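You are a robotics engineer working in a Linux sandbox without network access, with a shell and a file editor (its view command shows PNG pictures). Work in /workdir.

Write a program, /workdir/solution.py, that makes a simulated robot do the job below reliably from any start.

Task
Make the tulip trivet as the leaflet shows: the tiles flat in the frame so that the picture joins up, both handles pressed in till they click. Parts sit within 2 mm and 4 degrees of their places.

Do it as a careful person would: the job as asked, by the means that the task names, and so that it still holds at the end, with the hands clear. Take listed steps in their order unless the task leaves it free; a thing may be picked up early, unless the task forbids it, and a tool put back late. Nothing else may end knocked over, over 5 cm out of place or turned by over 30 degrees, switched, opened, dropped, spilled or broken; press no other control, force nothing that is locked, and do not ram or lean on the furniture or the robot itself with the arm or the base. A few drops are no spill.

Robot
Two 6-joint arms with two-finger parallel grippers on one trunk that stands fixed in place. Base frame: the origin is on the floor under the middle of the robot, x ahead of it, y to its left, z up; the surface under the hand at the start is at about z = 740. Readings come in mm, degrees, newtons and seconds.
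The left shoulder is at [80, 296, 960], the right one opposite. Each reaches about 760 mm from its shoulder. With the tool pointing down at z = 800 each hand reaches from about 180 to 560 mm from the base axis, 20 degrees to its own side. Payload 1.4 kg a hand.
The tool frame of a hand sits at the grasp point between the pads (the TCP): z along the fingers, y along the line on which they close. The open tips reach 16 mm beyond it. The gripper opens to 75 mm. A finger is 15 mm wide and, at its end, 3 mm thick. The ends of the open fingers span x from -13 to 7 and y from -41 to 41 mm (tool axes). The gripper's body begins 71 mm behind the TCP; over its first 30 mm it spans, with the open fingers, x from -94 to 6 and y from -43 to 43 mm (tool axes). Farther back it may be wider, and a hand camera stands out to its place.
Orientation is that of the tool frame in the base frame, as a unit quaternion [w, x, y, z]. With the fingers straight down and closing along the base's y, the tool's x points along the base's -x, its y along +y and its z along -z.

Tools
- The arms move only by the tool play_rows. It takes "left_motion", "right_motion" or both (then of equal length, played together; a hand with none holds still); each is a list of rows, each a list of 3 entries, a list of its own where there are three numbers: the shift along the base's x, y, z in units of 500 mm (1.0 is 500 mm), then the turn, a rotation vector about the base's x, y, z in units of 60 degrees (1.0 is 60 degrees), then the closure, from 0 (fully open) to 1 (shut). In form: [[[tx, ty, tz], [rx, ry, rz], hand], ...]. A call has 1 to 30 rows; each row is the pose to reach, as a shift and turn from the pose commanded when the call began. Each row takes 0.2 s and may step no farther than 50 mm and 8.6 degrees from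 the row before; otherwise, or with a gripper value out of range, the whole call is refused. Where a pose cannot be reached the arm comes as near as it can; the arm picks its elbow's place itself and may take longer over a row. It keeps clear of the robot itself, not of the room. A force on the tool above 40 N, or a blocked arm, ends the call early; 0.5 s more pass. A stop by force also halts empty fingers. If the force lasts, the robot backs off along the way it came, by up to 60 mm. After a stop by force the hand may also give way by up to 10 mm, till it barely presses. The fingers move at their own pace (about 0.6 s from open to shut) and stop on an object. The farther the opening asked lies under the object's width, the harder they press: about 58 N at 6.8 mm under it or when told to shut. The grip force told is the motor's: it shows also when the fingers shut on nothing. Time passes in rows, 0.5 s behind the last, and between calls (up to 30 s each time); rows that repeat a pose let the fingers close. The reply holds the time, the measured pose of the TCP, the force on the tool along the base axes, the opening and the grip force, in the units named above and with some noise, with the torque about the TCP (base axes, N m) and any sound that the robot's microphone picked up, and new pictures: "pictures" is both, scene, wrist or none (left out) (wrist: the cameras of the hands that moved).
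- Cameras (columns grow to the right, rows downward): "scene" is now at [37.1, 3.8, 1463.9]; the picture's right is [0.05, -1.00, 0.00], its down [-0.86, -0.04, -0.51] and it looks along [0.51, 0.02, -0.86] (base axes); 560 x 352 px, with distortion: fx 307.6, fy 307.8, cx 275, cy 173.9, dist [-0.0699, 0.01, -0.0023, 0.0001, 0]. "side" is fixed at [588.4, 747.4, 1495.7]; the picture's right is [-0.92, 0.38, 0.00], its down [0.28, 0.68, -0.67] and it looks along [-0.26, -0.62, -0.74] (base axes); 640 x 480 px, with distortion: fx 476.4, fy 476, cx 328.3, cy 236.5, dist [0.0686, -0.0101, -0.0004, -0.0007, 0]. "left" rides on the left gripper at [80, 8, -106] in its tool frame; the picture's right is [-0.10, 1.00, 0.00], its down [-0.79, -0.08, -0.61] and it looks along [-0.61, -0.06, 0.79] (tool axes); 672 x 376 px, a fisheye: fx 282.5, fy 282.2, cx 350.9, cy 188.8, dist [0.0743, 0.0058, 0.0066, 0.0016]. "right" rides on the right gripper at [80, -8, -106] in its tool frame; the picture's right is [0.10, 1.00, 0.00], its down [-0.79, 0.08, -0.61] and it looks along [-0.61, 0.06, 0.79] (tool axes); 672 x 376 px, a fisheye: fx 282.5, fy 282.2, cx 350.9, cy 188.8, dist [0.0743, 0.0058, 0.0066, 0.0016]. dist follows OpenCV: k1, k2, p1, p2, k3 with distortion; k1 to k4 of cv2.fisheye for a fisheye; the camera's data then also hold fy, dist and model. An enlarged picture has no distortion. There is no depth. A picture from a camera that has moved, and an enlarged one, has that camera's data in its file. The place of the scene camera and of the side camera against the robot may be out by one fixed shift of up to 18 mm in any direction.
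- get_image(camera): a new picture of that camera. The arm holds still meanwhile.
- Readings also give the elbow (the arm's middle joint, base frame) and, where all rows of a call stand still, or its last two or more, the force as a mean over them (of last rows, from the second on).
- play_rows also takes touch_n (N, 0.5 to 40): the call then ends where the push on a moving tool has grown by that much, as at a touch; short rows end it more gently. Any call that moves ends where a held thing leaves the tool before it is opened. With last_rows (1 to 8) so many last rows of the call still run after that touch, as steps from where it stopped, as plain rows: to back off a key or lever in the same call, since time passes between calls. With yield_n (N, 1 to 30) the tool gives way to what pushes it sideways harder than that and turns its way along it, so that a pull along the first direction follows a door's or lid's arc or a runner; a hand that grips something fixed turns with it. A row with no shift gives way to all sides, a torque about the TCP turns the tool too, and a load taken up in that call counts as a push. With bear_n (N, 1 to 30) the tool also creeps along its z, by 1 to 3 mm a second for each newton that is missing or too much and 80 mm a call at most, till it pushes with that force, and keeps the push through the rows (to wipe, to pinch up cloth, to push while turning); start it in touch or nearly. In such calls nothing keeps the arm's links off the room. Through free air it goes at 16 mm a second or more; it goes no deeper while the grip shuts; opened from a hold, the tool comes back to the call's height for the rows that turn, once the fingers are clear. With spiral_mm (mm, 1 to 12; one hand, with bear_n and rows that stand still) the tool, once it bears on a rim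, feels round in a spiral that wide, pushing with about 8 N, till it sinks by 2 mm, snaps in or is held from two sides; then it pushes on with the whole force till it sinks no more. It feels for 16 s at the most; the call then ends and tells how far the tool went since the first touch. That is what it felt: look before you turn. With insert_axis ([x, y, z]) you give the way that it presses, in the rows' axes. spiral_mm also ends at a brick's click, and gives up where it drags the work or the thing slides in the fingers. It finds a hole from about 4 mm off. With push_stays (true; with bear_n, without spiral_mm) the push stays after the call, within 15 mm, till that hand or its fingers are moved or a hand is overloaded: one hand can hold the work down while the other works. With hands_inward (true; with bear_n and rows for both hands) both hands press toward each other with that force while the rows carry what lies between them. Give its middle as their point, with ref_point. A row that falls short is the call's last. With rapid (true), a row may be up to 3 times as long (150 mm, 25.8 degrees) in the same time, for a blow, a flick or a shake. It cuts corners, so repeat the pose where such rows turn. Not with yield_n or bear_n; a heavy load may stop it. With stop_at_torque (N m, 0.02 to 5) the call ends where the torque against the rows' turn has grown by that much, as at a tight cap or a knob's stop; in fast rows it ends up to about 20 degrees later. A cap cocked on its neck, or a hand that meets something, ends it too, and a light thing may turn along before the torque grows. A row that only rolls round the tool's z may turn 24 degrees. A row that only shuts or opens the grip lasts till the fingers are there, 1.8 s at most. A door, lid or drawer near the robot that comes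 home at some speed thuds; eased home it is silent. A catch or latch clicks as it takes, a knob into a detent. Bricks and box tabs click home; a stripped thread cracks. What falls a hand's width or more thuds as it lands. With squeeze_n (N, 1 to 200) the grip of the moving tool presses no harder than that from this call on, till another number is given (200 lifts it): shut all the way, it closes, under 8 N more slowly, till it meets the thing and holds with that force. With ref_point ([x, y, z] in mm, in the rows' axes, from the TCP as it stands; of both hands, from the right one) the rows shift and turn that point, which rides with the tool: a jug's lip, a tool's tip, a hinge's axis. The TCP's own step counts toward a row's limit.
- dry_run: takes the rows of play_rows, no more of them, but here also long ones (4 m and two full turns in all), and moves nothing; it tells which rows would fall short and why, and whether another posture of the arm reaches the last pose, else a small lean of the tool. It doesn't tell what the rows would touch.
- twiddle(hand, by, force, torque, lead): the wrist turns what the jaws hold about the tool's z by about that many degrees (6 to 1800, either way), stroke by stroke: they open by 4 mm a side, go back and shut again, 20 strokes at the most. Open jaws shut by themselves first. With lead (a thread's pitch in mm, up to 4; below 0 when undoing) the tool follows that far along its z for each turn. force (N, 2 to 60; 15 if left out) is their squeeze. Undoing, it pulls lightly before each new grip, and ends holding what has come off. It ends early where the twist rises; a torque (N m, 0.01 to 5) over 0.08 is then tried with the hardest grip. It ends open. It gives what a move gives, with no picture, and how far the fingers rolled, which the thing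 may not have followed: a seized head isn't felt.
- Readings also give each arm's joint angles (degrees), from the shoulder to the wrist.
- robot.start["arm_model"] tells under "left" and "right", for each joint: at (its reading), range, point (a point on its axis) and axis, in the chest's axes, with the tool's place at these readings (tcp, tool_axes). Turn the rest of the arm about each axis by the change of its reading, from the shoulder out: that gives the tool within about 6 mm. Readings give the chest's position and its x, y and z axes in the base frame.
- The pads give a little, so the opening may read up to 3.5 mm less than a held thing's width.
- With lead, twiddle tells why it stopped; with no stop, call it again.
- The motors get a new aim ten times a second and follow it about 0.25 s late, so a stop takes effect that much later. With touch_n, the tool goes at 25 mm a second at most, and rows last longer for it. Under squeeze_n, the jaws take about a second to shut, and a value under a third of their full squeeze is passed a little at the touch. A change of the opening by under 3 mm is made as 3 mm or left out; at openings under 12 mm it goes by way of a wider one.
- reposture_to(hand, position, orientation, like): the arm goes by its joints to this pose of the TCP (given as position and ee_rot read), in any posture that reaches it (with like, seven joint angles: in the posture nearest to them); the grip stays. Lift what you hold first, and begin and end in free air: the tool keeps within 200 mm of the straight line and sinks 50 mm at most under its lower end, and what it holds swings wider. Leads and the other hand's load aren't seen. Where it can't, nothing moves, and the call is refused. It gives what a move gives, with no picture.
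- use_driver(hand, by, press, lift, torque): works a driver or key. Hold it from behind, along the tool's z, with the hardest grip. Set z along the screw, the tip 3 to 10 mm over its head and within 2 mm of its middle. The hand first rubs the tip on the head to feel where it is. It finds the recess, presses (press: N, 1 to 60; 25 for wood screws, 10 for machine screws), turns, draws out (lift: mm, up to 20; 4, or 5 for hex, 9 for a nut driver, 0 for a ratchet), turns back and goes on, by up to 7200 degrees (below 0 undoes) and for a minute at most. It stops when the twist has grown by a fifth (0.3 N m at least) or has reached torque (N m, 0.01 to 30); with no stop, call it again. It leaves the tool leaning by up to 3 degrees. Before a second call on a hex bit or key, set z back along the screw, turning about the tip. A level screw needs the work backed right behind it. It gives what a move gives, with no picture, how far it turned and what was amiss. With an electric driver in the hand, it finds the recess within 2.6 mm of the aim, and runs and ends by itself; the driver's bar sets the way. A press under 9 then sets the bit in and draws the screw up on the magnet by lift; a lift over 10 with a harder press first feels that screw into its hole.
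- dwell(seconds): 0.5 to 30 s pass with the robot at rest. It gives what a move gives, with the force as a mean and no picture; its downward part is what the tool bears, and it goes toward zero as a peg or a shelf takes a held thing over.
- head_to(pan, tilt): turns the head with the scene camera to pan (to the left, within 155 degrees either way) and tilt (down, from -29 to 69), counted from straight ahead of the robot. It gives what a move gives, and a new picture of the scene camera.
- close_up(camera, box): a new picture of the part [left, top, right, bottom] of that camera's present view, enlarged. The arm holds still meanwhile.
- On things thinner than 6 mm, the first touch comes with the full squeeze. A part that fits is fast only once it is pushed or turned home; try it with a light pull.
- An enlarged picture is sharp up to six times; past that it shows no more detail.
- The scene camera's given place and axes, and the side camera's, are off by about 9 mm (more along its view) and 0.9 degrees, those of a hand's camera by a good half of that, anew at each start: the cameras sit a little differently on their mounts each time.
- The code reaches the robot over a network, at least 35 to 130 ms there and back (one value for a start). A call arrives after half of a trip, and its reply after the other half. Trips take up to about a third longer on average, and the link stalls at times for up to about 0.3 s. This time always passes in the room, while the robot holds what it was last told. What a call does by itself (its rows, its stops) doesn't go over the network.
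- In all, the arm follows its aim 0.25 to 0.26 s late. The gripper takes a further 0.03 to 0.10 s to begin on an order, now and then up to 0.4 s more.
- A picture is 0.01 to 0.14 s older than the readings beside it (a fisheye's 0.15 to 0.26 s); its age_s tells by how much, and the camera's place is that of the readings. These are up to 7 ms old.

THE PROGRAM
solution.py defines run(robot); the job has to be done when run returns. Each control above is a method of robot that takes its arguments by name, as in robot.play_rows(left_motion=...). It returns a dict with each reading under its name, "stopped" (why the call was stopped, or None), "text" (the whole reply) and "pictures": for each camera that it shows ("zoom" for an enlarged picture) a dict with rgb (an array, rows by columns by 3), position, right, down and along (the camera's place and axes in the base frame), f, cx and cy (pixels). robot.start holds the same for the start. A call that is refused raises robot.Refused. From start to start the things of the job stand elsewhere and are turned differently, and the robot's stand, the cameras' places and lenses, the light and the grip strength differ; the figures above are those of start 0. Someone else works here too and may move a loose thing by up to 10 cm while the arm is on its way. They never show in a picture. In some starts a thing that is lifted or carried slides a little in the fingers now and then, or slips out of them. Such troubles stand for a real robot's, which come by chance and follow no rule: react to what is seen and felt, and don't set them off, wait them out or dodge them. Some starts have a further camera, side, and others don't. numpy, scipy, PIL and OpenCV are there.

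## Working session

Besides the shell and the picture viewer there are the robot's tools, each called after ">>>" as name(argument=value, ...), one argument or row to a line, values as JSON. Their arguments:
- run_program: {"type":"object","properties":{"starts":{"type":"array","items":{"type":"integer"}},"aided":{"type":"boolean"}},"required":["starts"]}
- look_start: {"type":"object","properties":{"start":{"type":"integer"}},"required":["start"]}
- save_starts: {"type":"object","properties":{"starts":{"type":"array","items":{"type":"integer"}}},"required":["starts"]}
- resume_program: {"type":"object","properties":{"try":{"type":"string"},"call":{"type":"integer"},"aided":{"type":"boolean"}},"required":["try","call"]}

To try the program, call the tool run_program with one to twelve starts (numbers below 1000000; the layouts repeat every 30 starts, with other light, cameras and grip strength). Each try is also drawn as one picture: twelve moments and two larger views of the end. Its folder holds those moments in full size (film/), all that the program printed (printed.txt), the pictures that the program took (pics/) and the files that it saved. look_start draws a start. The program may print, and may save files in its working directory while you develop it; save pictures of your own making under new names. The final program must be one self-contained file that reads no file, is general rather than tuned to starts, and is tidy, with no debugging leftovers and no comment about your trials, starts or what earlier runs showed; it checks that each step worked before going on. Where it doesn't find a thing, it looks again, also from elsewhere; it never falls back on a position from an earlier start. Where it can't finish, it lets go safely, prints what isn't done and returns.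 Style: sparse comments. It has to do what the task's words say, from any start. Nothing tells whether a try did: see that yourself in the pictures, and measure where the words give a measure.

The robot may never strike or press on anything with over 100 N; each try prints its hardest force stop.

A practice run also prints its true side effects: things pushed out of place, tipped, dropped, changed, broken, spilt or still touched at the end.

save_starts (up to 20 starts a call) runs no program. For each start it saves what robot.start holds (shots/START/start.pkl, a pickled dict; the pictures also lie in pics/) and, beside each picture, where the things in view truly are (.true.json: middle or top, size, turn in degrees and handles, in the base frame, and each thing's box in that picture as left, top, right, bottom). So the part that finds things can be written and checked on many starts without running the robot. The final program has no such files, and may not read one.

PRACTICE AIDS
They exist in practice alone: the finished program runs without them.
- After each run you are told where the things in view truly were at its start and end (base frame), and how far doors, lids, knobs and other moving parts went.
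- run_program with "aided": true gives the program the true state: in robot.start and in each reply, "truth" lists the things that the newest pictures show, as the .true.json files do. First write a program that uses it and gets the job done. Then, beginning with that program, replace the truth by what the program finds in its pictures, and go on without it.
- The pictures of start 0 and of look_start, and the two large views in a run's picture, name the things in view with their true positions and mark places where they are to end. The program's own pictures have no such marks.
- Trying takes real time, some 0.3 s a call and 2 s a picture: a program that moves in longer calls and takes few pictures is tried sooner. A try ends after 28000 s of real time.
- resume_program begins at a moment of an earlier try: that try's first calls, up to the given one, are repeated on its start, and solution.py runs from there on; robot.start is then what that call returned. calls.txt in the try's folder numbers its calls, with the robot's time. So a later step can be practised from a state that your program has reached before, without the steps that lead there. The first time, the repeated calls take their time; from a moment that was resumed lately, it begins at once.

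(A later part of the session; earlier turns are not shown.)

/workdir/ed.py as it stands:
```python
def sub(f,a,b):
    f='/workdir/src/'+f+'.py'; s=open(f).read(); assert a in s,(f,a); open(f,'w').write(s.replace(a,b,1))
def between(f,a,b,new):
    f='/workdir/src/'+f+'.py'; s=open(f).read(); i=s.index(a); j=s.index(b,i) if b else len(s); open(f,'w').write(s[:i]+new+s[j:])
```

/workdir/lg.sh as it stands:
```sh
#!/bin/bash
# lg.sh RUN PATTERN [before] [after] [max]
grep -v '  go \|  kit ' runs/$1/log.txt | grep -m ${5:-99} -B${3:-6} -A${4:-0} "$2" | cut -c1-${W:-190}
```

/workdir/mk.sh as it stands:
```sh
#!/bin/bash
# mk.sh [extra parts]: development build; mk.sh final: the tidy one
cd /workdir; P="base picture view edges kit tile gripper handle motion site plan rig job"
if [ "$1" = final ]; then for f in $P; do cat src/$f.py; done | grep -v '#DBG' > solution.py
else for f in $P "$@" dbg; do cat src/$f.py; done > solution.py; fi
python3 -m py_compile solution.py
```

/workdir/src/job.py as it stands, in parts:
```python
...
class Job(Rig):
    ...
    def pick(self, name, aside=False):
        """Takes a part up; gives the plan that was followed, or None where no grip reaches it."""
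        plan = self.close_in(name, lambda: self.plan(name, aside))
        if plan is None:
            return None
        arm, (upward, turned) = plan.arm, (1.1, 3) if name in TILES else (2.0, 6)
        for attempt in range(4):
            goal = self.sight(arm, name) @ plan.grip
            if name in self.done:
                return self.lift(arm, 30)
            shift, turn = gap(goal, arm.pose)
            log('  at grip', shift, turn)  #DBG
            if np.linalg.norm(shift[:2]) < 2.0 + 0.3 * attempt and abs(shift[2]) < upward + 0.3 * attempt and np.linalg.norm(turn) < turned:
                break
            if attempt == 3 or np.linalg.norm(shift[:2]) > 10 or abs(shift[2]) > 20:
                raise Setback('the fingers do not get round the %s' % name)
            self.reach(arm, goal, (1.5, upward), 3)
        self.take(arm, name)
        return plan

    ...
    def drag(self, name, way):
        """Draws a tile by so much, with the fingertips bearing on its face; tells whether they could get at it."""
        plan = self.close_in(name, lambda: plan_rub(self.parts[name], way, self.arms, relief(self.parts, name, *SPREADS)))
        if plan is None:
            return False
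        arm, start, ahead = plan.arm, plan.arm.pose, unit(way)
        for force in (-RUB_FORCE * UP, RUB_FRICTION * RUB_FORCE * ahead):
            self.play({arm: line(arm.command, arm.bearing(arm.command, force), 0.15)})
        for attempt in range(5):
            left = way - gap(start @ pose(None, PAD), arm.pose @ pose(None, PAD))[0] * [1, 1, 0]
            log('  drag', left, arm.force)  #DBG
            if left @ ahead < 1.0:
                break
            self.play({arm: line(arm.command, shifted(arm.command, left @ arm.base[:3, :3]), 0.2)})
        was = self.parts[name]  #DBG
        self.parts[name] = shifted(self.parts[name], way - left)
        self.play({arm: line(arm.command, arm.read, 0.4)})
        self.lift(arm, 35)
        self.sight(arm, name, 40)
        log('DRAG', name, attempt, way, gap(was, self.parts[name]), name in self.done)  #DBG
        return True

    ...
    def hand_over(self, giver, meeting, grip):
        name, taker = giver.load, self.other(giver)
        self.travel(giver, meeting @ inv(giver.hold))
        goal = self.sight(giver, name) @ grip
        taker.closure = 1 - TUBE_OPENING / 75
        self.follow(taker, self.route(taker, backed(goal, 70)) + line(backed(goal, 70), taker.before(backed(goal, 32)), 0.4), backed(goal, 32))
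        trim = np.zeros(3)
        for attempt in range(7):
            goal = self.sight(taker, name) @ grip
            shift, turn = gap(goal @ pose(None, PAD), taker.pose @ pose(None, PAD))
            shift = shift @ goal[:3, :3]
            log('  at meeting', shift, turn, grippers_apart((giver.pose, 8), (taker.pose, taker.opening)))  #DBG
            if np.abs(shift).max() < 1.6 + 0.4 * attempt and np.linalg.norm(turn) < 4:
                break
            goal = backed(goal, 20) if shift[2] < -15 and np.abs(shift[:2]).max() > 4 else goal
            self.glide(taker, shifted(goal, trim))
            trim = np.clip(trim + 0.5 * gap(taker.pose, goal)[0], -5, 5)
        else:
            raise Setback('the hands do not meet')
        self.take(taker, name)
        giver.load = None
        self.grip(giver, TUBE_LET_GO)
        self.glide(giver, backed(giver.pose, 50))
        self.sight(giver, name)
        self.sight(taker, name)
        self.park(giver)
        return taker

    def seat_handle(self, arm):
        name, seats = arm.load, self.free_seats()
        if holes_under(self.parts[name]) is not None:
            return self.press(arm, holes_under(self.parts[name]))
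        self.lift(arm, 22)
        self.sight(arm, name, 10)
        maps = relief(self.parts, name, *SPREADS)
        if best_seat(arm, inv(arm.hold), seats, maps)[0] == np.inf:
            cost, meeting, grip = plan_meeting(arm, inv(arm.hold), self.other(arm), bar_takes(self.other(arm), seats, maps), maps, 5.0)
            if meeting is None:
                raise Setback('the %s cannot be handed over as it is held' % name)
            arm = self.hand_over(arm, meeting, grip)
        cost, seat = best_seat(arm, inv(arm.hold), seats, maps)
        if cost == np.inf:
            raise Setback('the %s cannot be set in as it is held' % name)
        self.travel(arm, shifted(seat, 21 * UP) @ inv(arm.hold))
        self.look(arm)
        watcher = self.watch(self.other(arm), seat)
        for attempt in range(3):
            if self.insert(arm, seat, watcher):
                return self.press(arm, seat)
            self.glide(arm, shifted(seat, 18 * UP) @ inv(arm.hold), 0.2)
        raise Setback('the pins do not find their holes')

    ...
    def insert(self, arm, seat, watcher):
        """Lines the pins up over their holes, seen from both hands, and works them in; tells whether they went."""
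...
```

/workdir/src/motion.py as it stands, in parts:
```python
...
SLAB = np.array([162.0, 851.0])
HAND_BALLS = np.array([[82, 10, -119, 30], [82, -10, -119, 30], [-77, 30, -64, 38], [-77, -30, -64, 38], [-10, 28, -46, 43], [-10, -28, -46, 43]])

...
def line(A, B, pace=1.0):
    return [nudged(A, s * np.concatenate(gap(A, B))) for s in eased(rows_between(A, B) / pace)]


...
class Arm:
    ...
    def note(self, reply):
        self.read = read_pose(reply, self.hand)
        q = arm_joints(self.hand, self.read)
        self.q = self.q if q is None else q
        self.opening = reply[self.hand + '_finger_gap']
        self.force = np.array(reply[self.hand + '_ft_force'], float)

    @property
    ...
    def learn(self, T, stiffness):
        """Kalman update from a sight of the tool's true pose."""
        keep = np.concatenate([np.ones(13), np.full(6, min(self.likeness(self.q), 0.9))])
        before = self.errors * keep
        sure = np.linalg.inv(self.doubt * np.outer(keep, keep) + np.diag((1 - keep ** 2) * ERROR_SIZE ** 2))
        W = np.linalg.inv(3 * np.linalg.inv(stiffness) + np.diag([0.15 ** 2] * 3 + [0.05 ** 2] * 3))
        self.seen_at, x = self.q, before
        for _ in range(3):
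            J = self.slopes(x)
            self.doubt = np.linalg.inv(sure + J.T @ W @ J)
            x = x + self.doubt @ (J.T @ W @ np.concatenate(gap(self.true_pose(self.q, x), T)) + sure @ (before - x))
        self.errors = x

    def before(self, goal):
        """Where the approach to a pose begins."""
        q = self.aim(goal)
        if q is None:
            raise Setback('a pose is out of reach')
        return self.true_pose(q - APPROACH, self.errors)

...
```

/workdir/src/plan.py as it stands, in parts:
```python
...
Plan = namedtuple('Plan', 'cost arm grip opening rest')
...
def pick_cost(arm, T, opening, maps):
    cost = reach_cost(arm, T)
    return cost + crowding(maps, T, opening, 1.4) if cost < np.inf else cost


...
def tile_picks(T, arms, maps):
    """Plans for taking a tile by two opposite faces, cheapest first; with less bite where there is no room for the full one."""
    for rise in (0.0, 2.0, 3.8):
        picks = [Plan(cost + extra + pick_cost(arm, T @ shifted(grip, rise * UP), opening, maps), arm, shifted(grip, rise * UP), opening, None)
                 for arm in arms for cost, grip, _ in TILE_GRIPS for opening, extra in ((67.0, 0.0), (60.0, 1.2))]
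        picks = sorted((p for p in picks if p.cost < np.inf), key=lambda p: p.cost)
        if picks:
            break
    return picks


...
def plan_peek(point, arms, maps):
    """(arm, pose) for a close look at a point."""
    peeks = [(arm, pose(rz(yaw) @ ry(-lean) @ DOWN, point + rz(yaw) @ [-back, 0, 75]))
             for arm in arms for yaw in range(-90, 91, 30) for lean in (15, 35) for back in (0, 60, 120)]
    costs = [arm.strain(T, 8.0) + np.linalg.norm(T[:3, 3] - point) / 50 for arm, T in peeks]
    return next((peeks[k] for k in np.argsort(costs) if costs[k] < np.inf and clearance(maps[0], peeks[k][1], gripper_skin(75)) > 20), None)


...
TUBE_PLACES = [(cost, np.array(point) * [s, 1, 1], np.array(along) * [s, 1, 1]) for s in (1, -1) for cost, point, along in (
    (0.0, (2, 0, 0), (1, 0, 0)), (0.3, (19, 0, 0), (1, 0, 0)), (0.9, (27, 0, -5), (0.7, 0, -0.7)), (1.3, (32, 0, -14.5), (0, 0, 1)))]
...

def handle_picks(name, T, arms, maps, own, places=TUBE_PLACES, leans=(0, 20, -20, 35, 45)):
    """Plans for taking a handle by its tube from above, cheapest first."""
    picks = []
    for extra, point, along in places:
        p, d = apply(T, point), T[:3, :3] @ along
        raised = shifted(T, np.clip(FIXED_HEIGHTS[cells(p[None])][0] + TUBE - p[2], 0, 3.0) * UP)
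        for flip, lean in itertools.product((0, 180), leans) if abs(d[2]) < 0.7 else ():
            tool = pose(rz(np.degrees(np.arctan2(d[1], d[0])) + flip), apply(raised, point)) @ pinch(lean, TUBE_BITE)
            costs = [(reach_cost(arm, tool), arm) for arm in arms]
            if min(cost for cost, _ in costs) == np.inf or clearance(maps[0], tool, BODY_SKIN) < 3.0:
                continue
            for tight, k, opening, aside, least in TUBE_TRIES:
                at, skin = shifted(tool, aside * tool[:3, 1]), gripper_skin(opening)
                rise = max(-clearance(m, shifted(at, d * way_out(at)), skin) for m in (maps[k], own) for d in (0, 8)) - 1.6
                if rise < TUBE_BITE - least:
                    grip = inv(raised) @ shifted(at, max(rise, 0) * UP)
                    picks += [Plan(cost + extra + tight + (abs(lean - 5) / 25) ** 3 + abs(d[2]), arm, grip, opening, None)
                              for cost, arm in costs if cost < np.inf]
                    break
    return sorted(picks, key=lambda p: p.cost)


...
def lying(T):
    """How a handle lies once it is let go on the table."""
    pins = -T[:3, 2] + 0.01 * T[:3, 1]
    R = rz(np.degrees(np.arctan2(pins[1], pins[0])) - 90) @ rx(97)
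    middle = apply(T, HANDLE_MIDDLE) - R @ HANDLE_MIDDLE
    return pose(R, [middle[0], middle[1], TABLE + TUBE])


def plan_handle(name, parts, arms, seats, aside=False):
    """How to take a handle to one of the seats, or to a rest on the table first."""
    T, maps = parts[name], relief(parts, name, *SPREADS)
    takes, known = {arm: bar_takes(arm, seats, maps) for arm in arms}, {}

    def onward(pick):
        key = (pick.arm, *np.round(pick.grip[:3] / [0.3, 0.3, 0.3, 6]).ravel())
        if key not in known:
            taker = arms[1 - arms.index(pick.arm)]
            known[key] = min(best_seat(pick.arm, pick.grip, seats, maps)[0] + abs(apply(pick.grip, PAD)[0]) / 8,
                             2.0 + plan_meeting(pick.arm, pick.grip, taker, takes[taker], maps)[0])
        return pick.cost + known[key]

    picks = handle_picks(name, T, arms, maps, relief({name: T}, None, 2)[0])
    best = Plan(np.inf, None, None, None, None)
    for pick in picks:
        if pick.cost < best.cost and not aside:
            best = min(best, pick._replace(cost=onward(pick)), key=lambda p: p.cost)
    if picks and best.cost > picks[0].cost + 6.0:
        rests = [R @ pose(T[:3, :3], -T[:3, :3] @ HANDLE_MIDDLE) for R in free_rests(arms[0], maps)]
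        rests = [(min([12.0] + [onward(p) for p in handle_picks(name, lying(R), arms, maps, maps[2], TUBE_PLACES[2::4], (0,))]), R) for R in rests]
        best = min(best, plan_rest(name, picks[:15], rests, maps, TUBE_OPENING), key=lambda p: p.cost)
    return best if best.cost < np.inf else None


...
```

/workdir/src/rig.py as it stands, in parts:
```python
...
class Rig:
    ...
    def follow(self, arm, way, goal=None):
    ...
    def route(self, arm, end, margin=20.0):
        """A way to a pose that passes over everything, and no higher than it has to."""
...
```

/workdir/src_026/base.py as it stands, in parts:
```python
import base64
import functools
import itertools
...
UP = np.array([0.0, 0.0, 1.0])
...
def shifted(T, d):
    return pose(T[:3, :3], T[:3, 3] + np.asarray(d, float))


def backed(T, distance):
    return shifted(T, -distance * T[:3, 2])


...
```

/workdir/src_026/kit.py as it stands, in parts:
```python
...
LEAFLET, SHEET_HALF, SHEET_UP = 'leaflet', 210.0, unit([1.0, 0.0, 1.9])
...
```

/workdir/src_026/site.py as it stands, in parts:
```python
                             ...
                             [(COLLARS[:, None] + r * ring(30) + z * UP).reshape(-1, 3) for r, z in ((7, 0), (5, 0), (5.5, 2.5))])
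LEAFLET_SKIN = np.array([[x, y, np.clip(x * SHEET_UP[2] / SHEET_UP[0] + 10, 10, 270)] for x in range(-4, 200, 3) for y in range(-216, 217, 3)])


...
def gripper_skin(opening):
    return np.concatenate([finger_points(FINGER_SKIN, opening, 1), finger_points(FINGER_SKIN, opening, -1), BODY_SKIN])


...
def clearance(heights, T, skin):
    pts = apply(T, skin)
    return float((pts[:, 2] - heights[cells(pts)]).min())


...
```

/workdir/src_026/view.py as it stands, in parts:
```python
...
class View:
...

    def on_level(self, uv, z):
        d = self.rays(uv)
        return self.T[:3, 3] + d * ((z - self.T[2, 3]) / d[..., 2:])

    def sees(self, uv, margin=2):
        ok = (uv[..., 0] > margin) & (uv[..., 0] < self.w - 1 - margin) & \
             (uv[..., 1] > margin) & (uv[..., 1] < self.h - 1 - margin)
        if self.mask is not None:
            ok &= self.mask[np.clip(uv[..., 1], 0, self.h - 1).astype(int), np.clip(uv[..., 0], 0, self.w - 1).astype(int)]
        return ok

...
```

```bash
cd /workdir; cat > /tmp/p4.py <<'E'
from ed import *
sub('base','import base64\n','''"""Makes the tulip trivet: six tiles into the frame in the leaflet's order, then both handles pressed home.

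The head camera finds the kit and the parts. The hand cameras correct each arm against the kit and check every step.
"""
import base64
''')
between('view','    def on_level(','    def sees(','')
sub('motion',"""        self.force = np.array(reply[self.hand + '_ft_force'], float)
""","""        self.force = np.array(reply[self.hand + '_ft_force'], float)  #DBG
""")
sub('plan','def handle_picks(name, T,','def handle_picks(T,')
sub('plan','picks = handle_picks(name, T, arms','picks = handle_picks(T, arms')
sub('plan','''        rests = [(min([12.0] + [onward(p) for p in handle_picks(name, lying(R), arms, maps, maps[2], TUBE_PLACES[2::4], (0,))]), R) for R in rests]
''','''        agains = [handle_picks(lying(R), arms, maps, maps[2], TUBE_PLACES[2::4], (0,)) for R in rests]
        rests = [(min([12.0, *map(onward, again)]), R) for again, R in zip(agains, rests)]
''')
sub('job','''        for attempt in range(5):
            left = way''','''        for _ in range(5):
            left = way''')
sub('job',"log('DRAG', name, attempt, way","log('DRAG', name, way")
sub('job','''        for attempt in range(3):
            if self.insert(''','''        for _ in range(3):
            if self.insert(''')
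sub('motion','''HAND_BALLS = np.array([[82, 10, -119, 30], [82, -10, -119, 30], [-77, 30, -64, 38], [-77, -30, -64, 38], [-10, 28, -46, 43], [-10, -28, -46, 43]])''',
'''HAND_BALLS = np.array([[x, side * y, z, r] for side in (1, -1)
                       for x, y, z, r in ((82, 10, -119, 30), (-77, 30, -64, 38), (-10, 28, -46, 43))])''')
sub('site','''LEAFLET_SKIN = np.array([[x, y, np.clip(x * SHEET_UP[2] / SHEET_UP[0] + 10, 10, 270)] for x in range(-4, 200, 3) for y in range(-216, 217, 3)])''',
'''LEAFLET_SKIN = np.array([[x, y, np.clip(x * SHEET_UP[2] / SHEET_UP[0] + 10, 10, 270)]
                         for x in range(-4, 200, 3) for y in range(-216, 217, 3)])''')
sub('plan','''        picks = [Plan(cost + extra + pick_cost(arm, T @ shifted(grip, rise * UP), opening, maps), arm, shifted(grip, rise * UP), opening, None)
                 for arm in arms for cost, grip, _ in TILE_GRIPS for opening, extra in ((67.0, 0.0), (60.0, 1.2))]
''','''        grips = [(cost, shifted(grip, rise * UP)) for cost, grip, _ in TILE_GRIPS]
        picks = [Plan(cost + extra + pick_cost(arm, T @ grip, opening, maps), arm, grip, opening, None)
                 for arm in arms for cost, grip in grips for opening, extra in ((67.0, 0.0), (60.0, 1.2))]
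''')
sub('plan','''    return next((peeks[k] for k in np.argsort(costs) if costs[k] < np.inf and clearance(maps[0], peeks[k][1], gripper_skin(75)) > 20), None)
''','''    ranked = [peeks[k] for k in np.argsort(costs) if costs[k] < np.inf]
    return next(((arm, T) for arm, T in ranked if clearance(maps[0], T, gripper_skin(75)) > 20), None)
''')
sub('job','''        self.follow(taker, self.route(taker, backed(goal, 70)) + line(backed(goal, 70), taker.before(backed(goal, 32)), 0.4), backed(goal, 32))
''','''        far, close = backed(goal, 70), backed(goal, 32)
        self.follow(taker, self.route(taker, far) + line(far, taker.before(close), 0.4), close)
''')
sub('job','''            if np.linalg.norm(shift[:2]) < 2.0 + 0.3 * attempt and abs(shift[2]) < upward + 0.3 * attempt and np.linalg.norm(turn) < turned:
''','''            if max(np.linalg.norm(shift[:2]) - 2.0, abs(shift[2]) - upward) < 0.3 * attempt and np.linalg.norm(turn) < turned:
''')
E
python3 /tmp/p4.py; grep -n handle_picks t_*.py | cut -c1-100; ./mk.sh
```

```text
t_rand.py:13:    if p is None or p.cost>13: print(s,Kt[:2,3],apply(T,HANDLE_MIDDLE).round(),round(ya
```

>>> run_program(
  starts=[30,31,32,34,35,36,37,38,39,41],
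  aided=true,
)

```text
start 30: the program ran to its end; ended at 694 s after 306 calls; force stops 0; side effects: none; picture: runs/028_start30/film.png
truly, at the start (base frame, mm): yellow tulip tile middle [594.0, -252.0, 754.0], turned 151.0 degrees; red tulip tile middle [403.0, 259.0, 758.0], turned 159.0 degrees; purple tulip tile middle [450.0, 463.0, 755.0], turned -138.0 degrees; two-leaf tile middle [432.0, -180.0, 758.0], turned 104.0 degrees; stem tile middle [588.0, -51.0, 754.0], turned -90.0 degrees; one-leaf tile middle [523.0, 285.0, 758.0], turned 0.0 degrees; brass handle middle [444.0, 399.0, 773.0], turned 89.0 degrees; brass handle middle [458.0, -298.0, 756.0], turned -79.0 degrees; trivet frame middle [478.0, 80.0, 760.0], turned -90.0 degrees; kit board middle [478.0, 80.0, 752.0], turned -90.0 degrees
truly, at the end (base frame, mm): yellow tulip tile middle [507.0, 139.0, 767.0], turned -90.0 degrees; red tulip tile middle [506.0, 80.0, 767.0], turned -90.0 degrees; purple tulip tile middle [507.0, 22.0, 767.0], turned -90.0 degrees; two-leaf tile middle [448.0, 139.0, 767.0], turned -90.0 degrees; stem tile middle [449.0, 81.0, 767.0], turned -90.0 degrees; one-leaf tile middle [448.0, 22.0, 767.0], turned -90.0 degrees; brass handle middle [478.0, 191.0, 779.0], turned 90.0 degrees; brass handle middle [478.0, -31.0, 779.0], turned -90.0 degrees
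The trivet is made.
End: calls 306 real 650 cpu 53

start 31: the program ran to its end; ended at 829 s after 344 calls; force stops 0; side effects: none; picture: runs/028_start31/film.png
truly, at the start (base frame, mm): yellow tulip tile middle [590.0, -303.0, 754.0], turned -80.0 degrees; red tulip tile middle [365.0, 158.0, 754.0], turned 113.0 degrees; purple tulip tile middle [526.0, 313.0, 758.0], turned 54.0 degrees; two-leaf tile middle [416.0, -215.0, 758.0], turned -49.0 degrees; stem tile middle [523.0, -230.0, 758.0], turned 180.0 degrees; one-leaf tile middle [542.0, 194.0, 758.0], turned 125.0 degrees; brass handle middle [431.0, 333.0, 759.0], turned 43.0 degrees; brass handle middle [576.0, -380.0, 754.0], turned -7.0 degrees; trivet frame middle [478.0, -20.0, 760.0], turned -90.0 degrees; kit board middle [478.0, -20.0, 752.0], turned -90.0 degrees
truly, at the end (base frame, mm): yellow tulip tile middle [507.0, 38.0, 767.0], turned -90.0 degrees; red tulip tile middle [507.0, -19.0, 767.0], turned -90.0 degrees; purple tulip tile middle [507.0, -78.0, 767.0], turned -90.0 degrees; two-leaf tile middle [449.0, 38.0, 767.0], turned -90.0 degrees; stem tile middle [449.0, -20.0, 767.0], turned -90.0 degrees; one-leaf tile middle [449.0, -78.0, 767.0], turned -90.0 degrees; brass handle middle [478.0, -131.0, 779.0], turned 90.0 degrees; brass handle middle [478.0, 91.0, 779.0], turned -90.0 degrees
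  106 stopped in row 19 (right hand): the held thing left the tool; the commanded pose is now th None
Setback: the stem slipped out
The trivet is made.
End: calls 344 real 774 cpu 104

start 32: the program ran to its end; ended at 634 s after 280 calls; force stops 0; side effects: none; picture: runs/028_start32/film.png
truly, at the start (base frame, mm): yellow tulip tile middle [575.0, -340.0, 758.0], turned -63.0 degrees; red tulip tile middle [424.0, 173.0, 758.0], turned 149.0 degrees; purple tulip tile middle [554.0, 282.0, 758.0], turned -115.0 degrees; two-leaf tile middle [475.0, -239.0, 758.0], turned 82.0 degrees; stem tile middle [548.0, -248.0, 758.0], turned 4.0 degrees; one-leaf tile middle [513.0, 158.0, 758.0], turned -25.0 degrees; brass handle middle [411.0, 320.0, 759.0], turned -124.0 degrees; brass handle middle [475.0, -330.0, 759.0], turned 3.0 degrees; trivet frame middle [478.0, -20.0, 760.0], turned -90.0 degrees; kit board middle [478.0, -20.0, 752.0], turned -90.0 degrees
truly, at the end (base frame, mm): yellow tulip tile middle [507.0, 39.0, 767.0], turned -90.0 degrees; red tulip tile middle [507.0, -20.0, 767.0], turned -90.0 degrees; purple tulip tile middle [507.0, -78.0, 767.0], turned -90.0 degrees; two-leaf tile middle [449.0, 38.0, 767.0], turned -90.0 degrees; stem tile middle [449.0, -20.0, 767.0], turned -90.0 degrees; one-leaf tile middle [448.0, -79.0, 767.0], turned -90.0 degrees; brass handle middle [478.0, -131.0, 779.0], turned 90.0 degrees; brass handle middle [478.0, 91.0, 779.0], turned -90.0 degrees
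The trivet is made.
End: calls 280 real 607 cpu 41

start 34: the program ran to its end; ended at 1101 s after 438 calls; force stops 0; side effects: none; picture: runs/028_start34/film.png
truly, at the start (base frame, mm): yellow tulip tile middle [547.0, -307.0, 758.0], turned -34.0 degrees; red tulip tile middle [399.0, 227.0, 758.0], turned 107.0 degrees; purple tulip tile middle [362.0, 329.0, 754.0], turned 119.0 degrees; two-leaf tile middle [592.0, -400.0, 753.0], turned -155.0 degrees; stem tile middle [523.0, -230.0, 758.0], turned 180.0 degrees; one-leaf tile middle [557.0, 166.0, 758.0], turned 133.0 degrees; brass handle middle [495.0, 355.0, 754.0], turned 76.0 degrees; brass handle middle [415.0, -270.0, 759.0], turned 10.0 degrees
truly, at the end (base frame, mm): yellow tulip tile middle [508.0, 39.0, 767.0], turned -90.0 degrees; red tulip tile middle [508.0, -20.0, 767.0], turned -90.0 degrees; purple tulip tile middle [509.0, -77.0, 767.0], turned -90.0 degrees; two-leaf tile middle [450.0, 38.0, 767.0], turned -90.0 degrees; stem tile middle [450.0, -19.0, 767.0], turned -90.0 degrees; one-leaf tile middle [450.0, -78.0, 767.0], turned -90.0 degrees; brass handle middle [479.0, -131.0, 779.0], turned 90.0 degrees; brass handle middle [479.0, 91.0, 779.0], turned -90.0 degrees
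  115 stopped in row 9 (right hand): the held thing left the tool; the commanded pose is now the None
Setback: the purple tulip slipped out
  205 stopped in row 14 (left hand): the held thing left the tool; the commanded pose is now the None
Setback: the one-leaf slipped out
Setback: the one-leaf does not come over its pocket
The trivet is made.
End: calls 438 real 1045 cpu 69

start 35: the program ran to its end; ended at 703 s after 307 calls; force stops 0; side effects: none; picture: runs/028_start35/film.png
truly, at the start (base frame, mm): yellow tulip tile middle [411.0, -175.0, 758.0], turned -11.0 degrees; red tulip tile middle [475.0, 204.0, 758.0], turned -19.0 degrees; purple tulip tile middle [463.0, 402.0, 758.0], turned 165.0 degrees; two-leaf tile middle [554.0, -357.0, 754.0], turned -66.0 degrees; stem tile middle [565.0, -165.0, 758.0], turned -167.0 degrees; one-leaf tile middle [575.0, 239.0, 758.0], turned -142.0 degrees; brass handle middle [576.0, 367.0, 757.0], turned -178.0 degrees; brass handle middle [496.0, -227.0, 759.0], turned -93.0 degrees
truly, at the end (base frame, mm): yellow tulip tile middle [506.0, 88.0, 767.0], turned -90.0 degrees; red tulip tile middle [507.0, 30.0, 767.0], turned -90.0 degrees; purple tulip tile middle [508.0, -29.0, 767.0], turned -90.0 degrees; two-leaf tile middle [449.0, 87.0, 767.0], turned -90.0 degrees; stem tile middle [448.0, 29.0, 767.0], turned -90.0 degrees; one-leaf tile middle [448.0, -29.0, 767.0], turned -90.0 degrees; brass handle middle [478.0, -82.0, 779.0], turned 90.0 degrees; brass handle middle [478.0, 140.0, 779.0], turned -90.0 degrees
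The trivet is made.
End: calls 307 real 672 cpu 53

start 36: the program ran to its end; ended at 688 s after 304 calls; force stops 0; side effects: none; picture: runs/028_start36/film.png
truly, at the start (base frame, mm): yellow tulip tile middle [407.0, -483.0, 758.0], turned -141.0 degrees; red tulip tile middle [468.0, 66.0, 758.0], turned -123.0 degrees; purple tulip tile middle [547.0, 253.0, 757.0], turned -90.0 degrees; two-leaf tile middle [374.0, -328.0, 757.0], turned -137.0 degrees; stem tile middle [523.0, -330.0, 758.0], turned -180.0 degrees; one-leaf tile middle [588.0, 82.0, 755.0], turned -5.0 degrees; brass handle middle [398.0, 94.0, 759.0], turned -25.0 degrees; brass handle middle [537.0, -498.0, 752.0], turned -73.0 degrees
truly, at the end (base frame, mm): yellow tulip tile middle [507.0, -62.0, 767.0], turned -89.0 degrees; red tulip tile middle [507.0, -121.0, 767.0], turned -90.0 degrees; purple tulip tile middle [507.0, -179.0, 767.0], turned -90.0 degrees; two-leaf tile middle [448.0, -63.0, 767.0], turned -90.0 degrees; stem tile middle [448.0, -121.0, 767.0], turned -90.0 degrees; one-leaf tile middle [449.0, -179.0, 767.0], turned -90.0 degrees; brass handle middle [478.0, -232.0, 779.0], turned 90.0 degrees; brass handle middle [478.0, -10.0, 779.0], turned -90.0 degrees
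  130 stopped in row 8 (left hand): the held thing left the tool; the commanded pose is now the  None
Setback: the one-leaf slipped out
The trivet is made.
End: calls 304 real 643 cpu 54

start 37: the program ran to its end; ended at 869 s after 385 calls; force stops 0; side effects: none; picture: runs/028_start37/film.png
truly, at the start (base frame, mm): yellow tulip tile middle [470.0, -432.0, 758.0], turned 74.0 degrees; red tulip tile middle [428.0, 306.0, 756.0], turned 29.0 degrees; purple tulip tile middle [550.0, 273.0, 758.0], turned 126.0 degrees; two-leaf tile middle [445.0, -306.0, 758.0], turned 142.0 degrees; stem tile middle [577.0, -250.0, 758.0], turned 69.0 degrees; one-leaf tile middle [539.0, 139.0, 758.0], turned 104.0 degrees; brass handle middle [366.0, 8.0, 754.0], turned -179.0 degrees; brass handle middle [370.0, -370.0, 752.0], turned -158.0 degrees; trivet frame middle [478.0, -70.0, 760.0], turned -90.0 degrees; kit board middle [478.0, -70.0, 752.0], turned -90.0 degrees
truly, at the end (base frame, mm): yellow tulip tile middle [508.0, -12.0, 767.0], turned -90.0 degrees; red tulip tile middle [508.0, -70.0, 767.0], turned -90.0 degrees; purple tulip tile middle [508.0, -128.0, 767.0], turned -90.0 degrees; two-leaf tile middle [450.0, -12.0, 767.0], turned -90.0 degrees; stem tile middle [450.0, -70.0, 767.0], turned -90.0 degrees; one-leaf tile middle [450.0, -128.0, 767.0], turned -90.0 degrees; brass handle middle [479.0, -181.0, 779.0], turned 90.0 degrees; brass handle middle [478.0, 41.0, 779.0], turned -89.0 degrees
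Setback: the second handle slipped out
The trivet is made.
End: calls 385 real 829 cpu 69

start 38: the program ran to its end; ended at 698 s after 311 calls; force stops 0; side effects: none; picture: runs/028_start38/film.png
truly, at the start (base frame, mm): yellow tulip tile middle [554.0, -395.0, 756.0], turned 3.0 degrees; red tulip tile middle [362.0, 156.0, 753.0], turned -80.0 degrees; purple tulip tile middle [499.0, 344.0, 758.0], turned -95.0 degrees; two-leaf tile middle [403.0, -217.0, 758.0], turned -24.0 degrees; stem tile middle [519.0, -197.0, 758.0], turned 33.0 degrees; one-leaf tile middle [577.0, 155.0, 758.0], turned 19.0 degrees; brass handle middle [410.0, 239.0, 759.0], turned 85.0 degrees; brass handle middle [466.0, -321.0, 759.0], turned -19.0 degrees; trivet frame middle [478.0, -20.0, 760.0], turned -90.0 degrees; kit board middle [478.0, -20.0, 752.0], turned -90.0 degrees
truly, at the end (base frame, mm): yellow tulip tile middle [508.0, 38.0, 767.0], turned -89.0 degrees; red tulip tile middle [508.0, -20.0, 767.0], turned -90.0 degrees; purple tulip tile middle [509.0, -78.0, 767.0], turned -90.0 degrees; two-leaf tile middle [449.0, 38.0, 767.0], turned -90.0 degrees; stem tile middle [450.0, -20.0, 767.0], turned -90.0 degrees; one-leaf tile middle [450.0, -78.0, 767.0], turned -90.0 degrees; brass handle middle [479.0, -131.0, 779.0], turned 90.0 degrees; brass handle middle [479.0, 91.0, 779.0], turned -90.0 degrees
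  220 stopped in row 7 (left hand): the arm was blocked; the commanded pose is now the measured  None
Setback: stopped in row 7 (left hand): the arm was blocked; the commanded pose is now the measured one
The trivet is made.
End: calls 311 real 671 cpu 46

start 39: the program ran to its end; ended at 665 s after 287 calls; force stops 0; side effects: none; picture: runs/028_start39/film.png
truly, at the start (base frame, mm): yellow tulip tile middle [532.0, -400.0, 758.0], turned -124.0 degrees; red tulip tile middle [413.0, 283.0, 758.0], turned -4.0 degrees; purple tulip tile middle [408.0, 109.0, 758.0], turned 68.0 degrees; two-leaf tile middle [391.0, -284.0, 758.0], turned -149.0 degrees; stem tile middle [540.0, -295.0, 758.0], turned 171.0 degrees; one-leaf tile middle [537.0, 141.0, 758.0], turned -10.0 degrees; brass handle middle [442.0, 192.0, 759.0], turned -93.0 degrees; brass handle middle [418.0, -417.0, 759.0], turned 31.0 degrees; trivet frame middle [478.0, -70.0, 760.0], turned -90.0 degrees; kit board middle [478.0, -70.0, 752.0], turned -90.0 degrees
truly, at the end (base frame, mm): yellow tulip tile middle [507.0, -11.0, 767.0], turned -90.0 degrees; red tulip tile middle [507.0, -70.0, 767.0], turned -90.0 degrees; purple tulip tile middle [507.0, -128.0, 767.0], turned -90.0 degrees; two-leaf tile middle [449.0, -11.0, 767.0], turned -90.0 degrees; stem tile middle [449.0, -70.0, 767.0], turned -90.0 degrees; one-leaf tile middle [449.0, -128.0, 767.0], turned -90.0 degrees; brass handle middle [478.0, -181.0, 779.0], turned -90.0 degrees; brass handle middle [478.0, 41.0, 779.0], turned -90.0 degrees
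The trivet is made.
End: calls 287 real 616 cpu 44

start 41: the program ran to its end; ended at 830 s after 346 calls; force stops 0; side effects: none; picture: runs/028_start41/film.png
truly, at the start (base frame, mm): yellow tulip tile middle [371.0, -436.0, 756.0], turned -133.0 degrees; red tulip tile middle [439.0, 166.0, 758.0], turned 28.0 degrees; purple tulip tile middle [545.0, 290.0, 758.0], turned 2.0 degrees; two-leaf tile middle [430.0, -308.0, 758.0], turned 44.0 degrees; stem tile middle [571.0, -247.0, 758.0], turned 174.0 degrees; one-leaf tile middle [523.0, 135.0, 758.0], turned 0.0 degrees; brass handle middle [383.0, 278.0, 752.0], turned 143.0 degrees; brass handle middle [469.0, -446.0, 753.0], turned -90.0 degrees
truly, at the end (base frame, mm): yellow tulip tile middle [508.0, -11.0, 767.0], turned -90.0 degrees; red tulip tile middle [508.0, -69.0, 767.0], turned -90.0 degrees; purple tulip tile middle [507.0, -127.0, 767.0], turned -90.0 degrees; two-leaf tile middle [448.0, -11.0, 767.0], turned -90.0 degrees; stem tile middle [449.0, -69.0, 767.0], turned -90.0 degrees; one-leaf tile middle [449.0, -127.0, 767.0], turned -91.0 degrees; brass handle middle [478.0, -180.0, 779.0], turned 90.0 degrees; brass handle middle [478.0, 42.0, 779.0], turned -90.0 degrees
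Setback: the red tulip is not where it was
The trivet is made.
End: calls 346 real 772 cpu 101
```

```bash
cd /workdir; grep -B14 -A8 'setback: stopped' runs/028_start38/log.txt | cut -c1-190; echo; grep -B26 'does not come over' runs/028_start34/log.txt | cut -c1-150
```

```text
206 108   kit left 0.81 [0.41 -0.23 0.46] [-0.10 0.21 -0.01] [0.16 0.07 0.14 0.03 0.09 0.05]
208 111   spot 2 first handle 0.97 False [-0.32 -0.06 -0.21] [-0.22 -0.35 -0.06]
208 111   at hover [-0.57 0.71 -1.79] [-0.29 -0.22 0.04] [-25.6 49.1 70.9 46.4 5.1 21.2]
211 111   kit right 0.93 [-0.80 0.56 0.02] [-0.15 -0.27 0.06] [0.26 0.37 0.06 0.04 0.14 0.05]
212 112   kit left 0.80 [0.68 1.65 0.31] [-0.20 -0.26 0.14] [0.13 0.06 0.17 0.03 0.10 0.05]
214 115   spot 2 first handle 1.00 False [0.27 -0.74 0.19] [-1.17 -1.08 -2.00]
214 115   inserted [-1.05 -0.65 1.57] [-0.89 -0.90 -1.86]
215 115   press 14 [-0.95 -0.90 -0.46] [-0.76 -1.02 -1.96] [1.00 -0.60 12.3] 
216 115   press 18 [-1.27 -0.40 -1.13] [-0.76 -0.90 -1.96] [2.20 -1.30 17.7] 
217 115   press 22 [-1.17 0.07 -2.12] [-0.77 -0.90 -1.84] [0.70 -0.10 21.7] 
218 115   press 26 [-2.61 0.95 -3.8] [-0.53 -0.68 -1.93] [-2.10 0.20 24.2] 
219 115   press 30 [-4.3 1.22 -7.3] [-0.39 -0.22 -2.02] [-1.50 0.80 27.3] 
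220 115   reply play_rows stopped in row 7 (left hand): the arm was blocked; the commanded pose is now the measured one
220 115 PRESS first handle left 34 [0.30 -0.10 6.6]  [-16.0 -1.34 -3.6]
220 115 setback: stopped in row 7 (left hand): the arm was blocked; the commanded pose is now the measured one
229 115   base [-0.54 0.02 0.00] [0.00 0.00 -0.00]
229 115 survey {'first ': ([-0.0, 111.0, 42.0], 111), 'second': ([-33.0, 222.0, 3.0], 95)}
229 115 plan first handle left 7.70 24.00 lean 0.00 [28.5 0.67 -15.1] False
231 115   go left [-4.2 1.96 -10.4] [0.21 1.19 -0.15] [-0.10 -0.49 -0.33 -0.00 0.14 0.14] True
232 115   go left [0.54 -0.25 2.24] [-0.18 -0.21 0.09] [0.00 -0.30 -0.30 0.00 0.00 0.00] False
233 115   kit left 0.96 [0.28 0.19 0.24] [-0.12 0.12 0.01] [0.21 0.13 0.10 0.03 0.08 0.03]
234 117   spot 1 first handle 0.87 True [1.11 0.37 -0.91] [138.9 -0.08 93.8]
234 117 plan first handle left 1.20 24.00 lean 20.00 [-1.10 0.00 -1.07] False

262 119   go left [-4.3 3.6 -3.9] [0.67 0.65 0.01] [0.51 2.00 -2.00 1.22 -0.67 0.04] False
263 119   kit left 0.80 [-0.15 -0.26 -0.06] [0.03 -0.04 -0.00] [0.07 0.11 0.07 0.02 0.06 0.04]
263 121   spot one-leaf 0.87 [0.15 -0.05 -0.08] [0.01 -0.31 -0.05]
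263 121   at hover [-4.4 3.5 -4.1] [0.71 0.32 -0.04] [-45.5 63.6 50.0 52.3 12.9 46.4]
264 121   go left [-4.1 4.7 -4.1] [0.66 0.79 0.18] [0.54 2.00 -2.00 1.29 -0.67 0.02] False
265 121   go left [-4.1 4.4 -4.1] [0.95 0.55 -0.12] [0.51 2.00 -2.00 1.36 -0.64 -0.03] False
266 121   go left [-4.8 3.4 -4.1] [0.72 0.79 -0.16] [0.53 2.00 -2.00 1.42 -0.74 0.01] False
267 121   go left [-4.8 4.6 -4.1] [0.72 1.02 -0.16] [0.57 2.00 -2.00 1.43 -0.70 0.04] False
268 121   go left [-2.84 4.5 -4.3] [0.68 0.55 0.07] [0.55 2.00 -2.00 1.41 -0.59 0.11] False
269 121   go left [-4.2 4.4 -4.4] [0.79 0.68 0.08] [0.51 2.00 -2.00 1.53 -0.62 0.13] False
270 121   go left [-4.0 4.5 -4.3] [0.79 0.68 0.08] [0.51 2.00 -2.00 1.60 -0.65 0.10] False
271 121   go left [-5.1 4.0 -4.0] [0.90 0.91 0.10] [0.51 2.00 -2.00 1.66 -0.68 0.07] False
272 121   kit left 0.81 [-0.02 -0.07 -0.17] [-0.05 -0.05 0.09] [0.07 0.11 0.07 0.02 0.06 0.04]
272 123   spot one-leaf 0.87 [-0.15 0.02 0.08] [0.01 -0.09 -0.03]
272 123   at hover [-5.5 4.2 -4.0] [0.86 0.79 0.15] [-45.4 64.1 49.0 53.4 12.7 46.6]
273 123   go left [-3.9 3.3 -4.0] [0.86 0.79 0.15] [0.54 2.00 -2.00 1.49 -0.69 -0.00] False
274 123   go left [-3.8 3.4 -4.1] [0.93 0.57 -0.18] [0.57 1.92 -2.00 1.23 -0.72 -0.08] False
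275 123   go left [-4.1 4.0 -4.2] [0.79 0.79 -0.09] [0.62 1.92 -2.00 1.16 -0.81 -0.03] False
276 123   go left [-3.6 4.3 -4.2] [0.68 0.91 -0.11] [0.62 1.98 -2.00 1.11 -0.80 0.00] False
277 123   go left [-3.4 4.3 -4.1] [0.64 0.79 0.12] [0.58 2.00 -2.00 1.06 -0.71 0.07] False
278 123   go left [-3.6 4.4 -4.2] [0.78 0.57 0.02] [0.54 2.00 -2.00 1.06 -0.66 0.06] False
279 123   go left [-2.54 3.7 -4.0] [0.65 0.32 0.12] [0.54 2.00 -2.00 1.17 -0.72 0.07] False
280 123   go left [-4.3 3.8 -3.7] [0.53 0.68 0.10] [0.53 2.00 -2.00 1.35 -0.81 0.04] False
281 123   kit left 0.80 [-0.05 -0.08 -0.30] [0.10 -0.12 -0.07] [0.07 0.11 0.07 0.02 0.06 0.04]
281 125   spot one-leaf 0.87 [0.06 -0.01 -0.04] [0.04 0.00 0.07]
281 125   at hover [-4.5 3.9 -4.0] [0.65 0.61 0.11] [-45.3 63.9 49.4 52.9 12.5 46.4]
281 125 setback: the one-leaf does not come over its pocket
```

```bash
cd /workdir; ./lg.sh 028_start37 'slipped' 12 5; echo; ./lg.sh 028_start41 'not where' 5 5; grep -n '^22[0-1]\|^ *22[0-1]' runs/028_start38/calls.txt | cut -c1-300
```

```text
242 131   spot 1 second handle 0.91 False [0.35 -0.13 -0.53] [-0.66 2.93 -0.19]
242 131 plan second handle right 5.49 24.00 lean 3.00 [-25.3 -1.78 -3.4] False
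245 133   spot 1 second handle 0.96 False [0.36 0.33 -0.43] [-1.08 2.20 0.48]
245 133   at grip [-1.02 -1.45 3.5] [0.86 -2.21 -0.67]
250 135   spot 1 second handle 0.96 False [2.04 2.59 -1.07] [2.08 -3.8 4.3]
250 135   at grip [3.5 -2.24 2.15] [-1.90 3.3 -4.1]
254 137   spot 1 second handle 0.97 False [0.19 1.39 -0.25] [-1.00 2.13 -0.41]
254 137   at grip [-0.14 -1.46 2.61] [1.17 -2.20 0.18]
258 139   spot 1 second handle 0.96 False [0.03 0.28 0.60] [0.18 3.2 0.11]
258 139   at grip [-0.27 -1.59 2.60] [-0.35 -3.2 -0.11]
259 139   gripped 8.60 54.10
262 141   spot 1 second handle 0.97 False [0.08 -0.21 -4.1] [0.27 -3.6 -4.2]
265 141 setback: the second handle slipped out
272 141   base [-0.57 -0.16 0.00] [0.00 0.00 0.02]
272 141 survey {'second': ([-162.0, 60.0, -3.0], 96)}
272 141 plan second handle right 5.06 24.00 lean 0.00 [31.9 -3.3 -16.0] False
276 143   spot 1 second handle 0.99 False [1.85 0.87 -4.4] [-0.85 -0.93 0.00]
276 143 plan second handle right 4.12 24.00 lean 0.00 [32.0 -3.3 -16.0] False

 26  12   at grip [-0.05 -1.26 0.63] [0.01 -0.32 -0.06]
 27  12   gripped 53.40 22.60
 30  14   spot red tulip 0.91 [0.13 0.41 -0.10] [-0.12 0.06 -0.19]
 33  14 plan red tulip right 1.42 67.00 lean 20.00 [0.00 0.00 -2.64] False
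 38  16   spot red tulip 0.18 [-15.9 10.4 22.5] [-64.3 17.2 -162.2]
 38  16 setback: the red tulip is not where it was
 45  16   base [0.05 0.03 0.00] [0.00 0.00 -0.01]
 49  16   base [-0.11 2.61 0.00] [0.00 0.00 0.07]
 53  16   base [3.3 -4.5 0.00] [0.00 0.00 0.02]
 57  16   base [-2.95 0.77 0.00] [0.00 0.00 -0.04]
 60  17 survey {'yellow': ([-110.0, -365.0, 8.0], 18), 'purple': ([67.0, 360.0, 10.0], 1), 'two-le': ([-48.0, -238.0, 9.0], 1), 'one-le': ([45.0, 205.0, 10.0], 0), 'stem': ([94.0, -178.0, 9.
220:220 532.9 s play_rows
221:221 533.9 s play_rows
```

```bash
cd /workdir; awk '$1>=200 && $1<=247' runs/028_start34/log.txt | grep -v '  kit ' | cut -c1-150; echo;  awk '$1>=229 && $1<=262' runs/028_start38/log.txt | grep -v '  kit \|  go ' | cut -c1-150
```

```text
200 101   go left [-3.3 1.71 -3.4] [0.35 0.55 -0.15] [-0.02 0.06 -1.01 0.53 -0.37 0.00] False
201 101   go left [2.54 -0.84 3.2] [-0.42 -0.61 0.22] [-0.03 0.11 -1.44 0.65 -0.43 0.08] False
202 101   go left [-0.36 -0.61 0.19] [0.08 -0.08 -0.11] [-0.05 0.25 -1.42 0.78 -0.35 0.00] False
203 103   spot one-leaf 0.87 [-0.01 0.07 -0.09] [-0.04 0.02 0.11]
203 103   at grip [-0.21 -0.77 0.50] [0.17 -0.13 -0.21]
204 103   gripped 53.20 21.10
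205 103   reply play_rows stopped in row 14 (left hand): the held thing left the tool; the commanded pose is now the measured one
205 103 setback: the one-leaf slipped out
212 103   base [0.02 0.05 0.00] [0.00 0.00 0.00]
212 103 survey {'one-le': ([28.0, 155.0, 14.0], 12), 'first ': ([-47.0, -247.0, 4.0], 96), 'second': ([4.0, 385.0, 0.0], 101)}
212 103 plan one-leaf left 4.49 67.00 lean 31.36 [0.00 0.00 -2.64] False
214 103   go left [3.5 -1.76 2.79] [-0.20 -0.34 -0.04] [-0.01 0.33 -1.55 0.86 -0.39 0.01] True
215 105   spot one-leaf 0.98 [-2.32 -1.04 3.2] [-1.10 0.79 -0.03]
215 105 plan one-leaf left 2.58 67.00 lean 32.64 [0.00 0.00 -2.64] False
216 105   go left [-1.71 1.30 -2.28] [0.03 0.71 -0.04] [0.00 -0.30 -0.30 0.00 0.00 0.00] False
217 107   spot one-leaf 0.86 [0.14 0.72 0.72] [0.21 -0.25 0.15]
217 107   at grip [-1.71 0.80 -2.46] [-0.19 0.64 -0.25]
218 107   go left [0.40 -0.80 1.27] [-0.03 -0.26 -0.23] [-0.06 -0.50 -0.15 -0.28 0.05 0.10] False
219 107   go left [-1.20 0.01 -2.74] [-0.02 0.22 -0.04] [-0.03 -0.43 -0.15 -0.27 0.04 0.16] False
220 107   go left [1.11 0.20 1.76] [-0.03 -0.17 0.07] [-0.02 -0.53 -0.26 -0.17 0.06 0.18] False
221 109   spot one-leaf 0.87 [-0.33 -0.36 0.06] [-0.29 -0.01 -0.38]
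221 109   at grip [1.11 0.64 1.97] [0.28 -0.27 0.44]
222 109   go left [-0.10 -0.57 0.65] [0.00 0.02 0.01] [-0.04 -0.48 -0.17 -0.23 0.06 0.17] False
223 111   spot one-leaf 0.85 [-0.02 0.26 0.21] [0.09 -0.13 0.01]
223 111   at grip [-0.06 -0.71 0.47] [-0.11 0.02 0.08]
224 111   gripped 52.90 25.60
226 111   go left [-2.28 -0.12 -1.37] [-0.81 -0.60 0.17] [-0.01 -0.46 -0.15 -0.26 0.06 0.13] False
227 113   spot one-leaf 0.86 [0.04 0.56 -0.13] [0.12 -0.11 0.33]
228 113   go left [-5.8 4.0 -3.7] [0.87 0.02 0.02] [0.04 0.14 -0.75 0.34 0.08 -0.01] False
229 113   go left [-4.4 2.44 -3.7] [0.41 0.24 -0.06] [0.19 0.65 -1.35 0.86 -0.18 -0.10] False
230 113   go left [-4.0 2.20 -4.0] [0.93 0.14 -0.32] [0.26 0.96 -1.95 1.28 -0.24 -0.15] False
231 113   go left [-4.1 3.9 -3.7] [0.63 0.72 -0.02] [0.39 1.05 -2.00 1.41 -0.45 -0.09] False
232 113   go left [-4.5 4.1 -4.0] [0.86 0.49 0.02] [0.39 1.20 -2.00 1.48 -0.41 -0.09] False
233 113   go left [-5.0 4.5 -4.2] [0.99 0.72 -0.08] [0.44 1.40 -2.00 1.60 -0.52 -0.13] False
234 113   go left [-4.8 4.7 -4.2] [0.76 0.83 -0.12] [0.48 1.55 -2.00 1.59 -0.59 -0.12] False
235 113   go left [-5.1 4.7 -4.4] [0.85 0.97 0.01] [0.48 1.74 -2.00 1.67 -0.55 -0.08] False
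236 115   spot one-leaf 0.87 [0.31 -0.08 -0.17] [0.00 -0.21 -0.04]
236 115   at hover [-4.9 4.8 -4.1] [0.79 0.61 0.03] [-45.4 63.9 49.5 53.0 12.8 46.4]
237 115   go left [-3.4 4.5 -4.2] [0.90 0.62 0.05] [0.49 1.86 -2.00 1.62 -0.51 -0.10] False
238 115   go left [-4.8 4.1 -4.4] [1.15 0.49 -0.02] [0.48 1.92 -2.00 1.58 -0.59 -0.09] False
239 115   go left [-4.7 4.3 -4.4] [0.90 0.84 0.05] [0.56 2.00 -2.00 1.56 -0.78 -0.12] False
240 115   go left [-3.6 4.6 -4.1] [0.67 0.84 0.01] [0.58 2.00 -2.00 1.47 -0.79 -0.15] False
241 115   go left [-5.7 4.3 -4.4] [1.07 0.96 -0.27] [0.53 2.00 -2.00 1.48 -0.73 -0.12] False
242 115   go left [-5.4 4.5 -4.2] [0.80 1.18 -0.09] [0.59 2.00 -2.00 1.33 -0.74 -0.06] False
243 115   go left [-1.67 4.4 -4.0] [0.90 0.49 0.05] [0.58 2.00 -2.00 1.17 -0.61 -0.04] False
244 115   go left [-2.27 3.2 -3.9] [0.79 0.37 0.03] [0.53 1.93 -2.00 1.05 -0.71 0.01] False
245 117   spot one-leaf 0.87 [-0.10 0.03 0.04] [-0.02 -0.06 -0.04]
245 117   at hover [-2.60 3.6 -4.1] [0.84 0.31 0.03] [-45.4 64.6 48.0 53.5 13.0 46.4]
246 117   go left [0.78 0.84 -7.9] [-0.52 0.53 0.50] [0.55 1.90 -2.00 1.01 -0.83 0.02] False
247 117   go left [-2.04 2.24 -5.4] [0.40 0.67 -0.16] [0.40 1.69 -2.00 1.50 -0.56 -0.11] False

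229 115   base [-0.54 0.02 0.00] [0.00 0.00 -0.00]
229 115 survey {'first ': ([-0.0, 111.0, 42.0], 111), 'second': ([-33.0, 222.0, 3.0], 95)}
229 115 plan first handle left 7.70 24.00 lean 0.00 [28.5 0.67 -15.1] False
234 117   spot 1 first handle 0.87 True [1.11 0.37 -0.91] [138.9 -0.08 93.8]
234 117 plan first handle left 1.20 24.00 lean 20.00 [-1.10 0.00 -1.07] False
237 119   spot 1 first handle 0.93 True [0.05 -0.62 -0.00] [0.17 -0.01 -0.42]
237 119 plan first handle left 1.20 24.00 lean 20.01 [-1.10 0.00 -1.07] False
240 121   spot 1 first handle 0.85 True [0.43 0.35 -0.00] [-0.73 0.00 0.14]
240 121   at grip [0.49 -0.43 0.01] [0.56 0.12 0.08]
241 121   gripped 6.20 57.50
242 121   press 14 [-0.64 -0.40 -2.83] [-0.47 0.33 -0.57] [1.50 -0.60 11.8] 
243 121   reply play_rows heard: snap
243 121   press 18 [-2.00 -1.09 -4.8] [-0.42 0.57 -0.79] [1.00 -0.10 15.1] snap
243 121 PRESS first handle left 18 [1.00 -0.10 15.1] snap [-0.54 -0.51 -1.28]
246 121 plan second handle left 4.85 24.00 lean 0.00 [-31.9 -3.3 -16.1] False
250 123   spot 1 second handle 0.98 False [-0.59 -0.34 1.81] [-0.98 1.19 -0.13]
250 123 plan second handle left 3.91 24.00 lean 0.00 [-32.0 -3.3 -16.0] False
253 125   spot 1 second handle 0.98 False [-0.35 -0.09 -0.48] [-0.18 -0.30 -0.18]
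253 125   at grip [0.88 0.88 0.28] [0.09 0.10 -0.01]
254 125   gripped 6.50 57.60
257 127   spot 1 second handle 0.94 False [1.67 1.76 1.21] [-0.13 5.0 -0.54]
262 129   spot 1 second handle 0.98 False [-0.16 0.46 -0.01] [0.11 0.63 -0.92]
```

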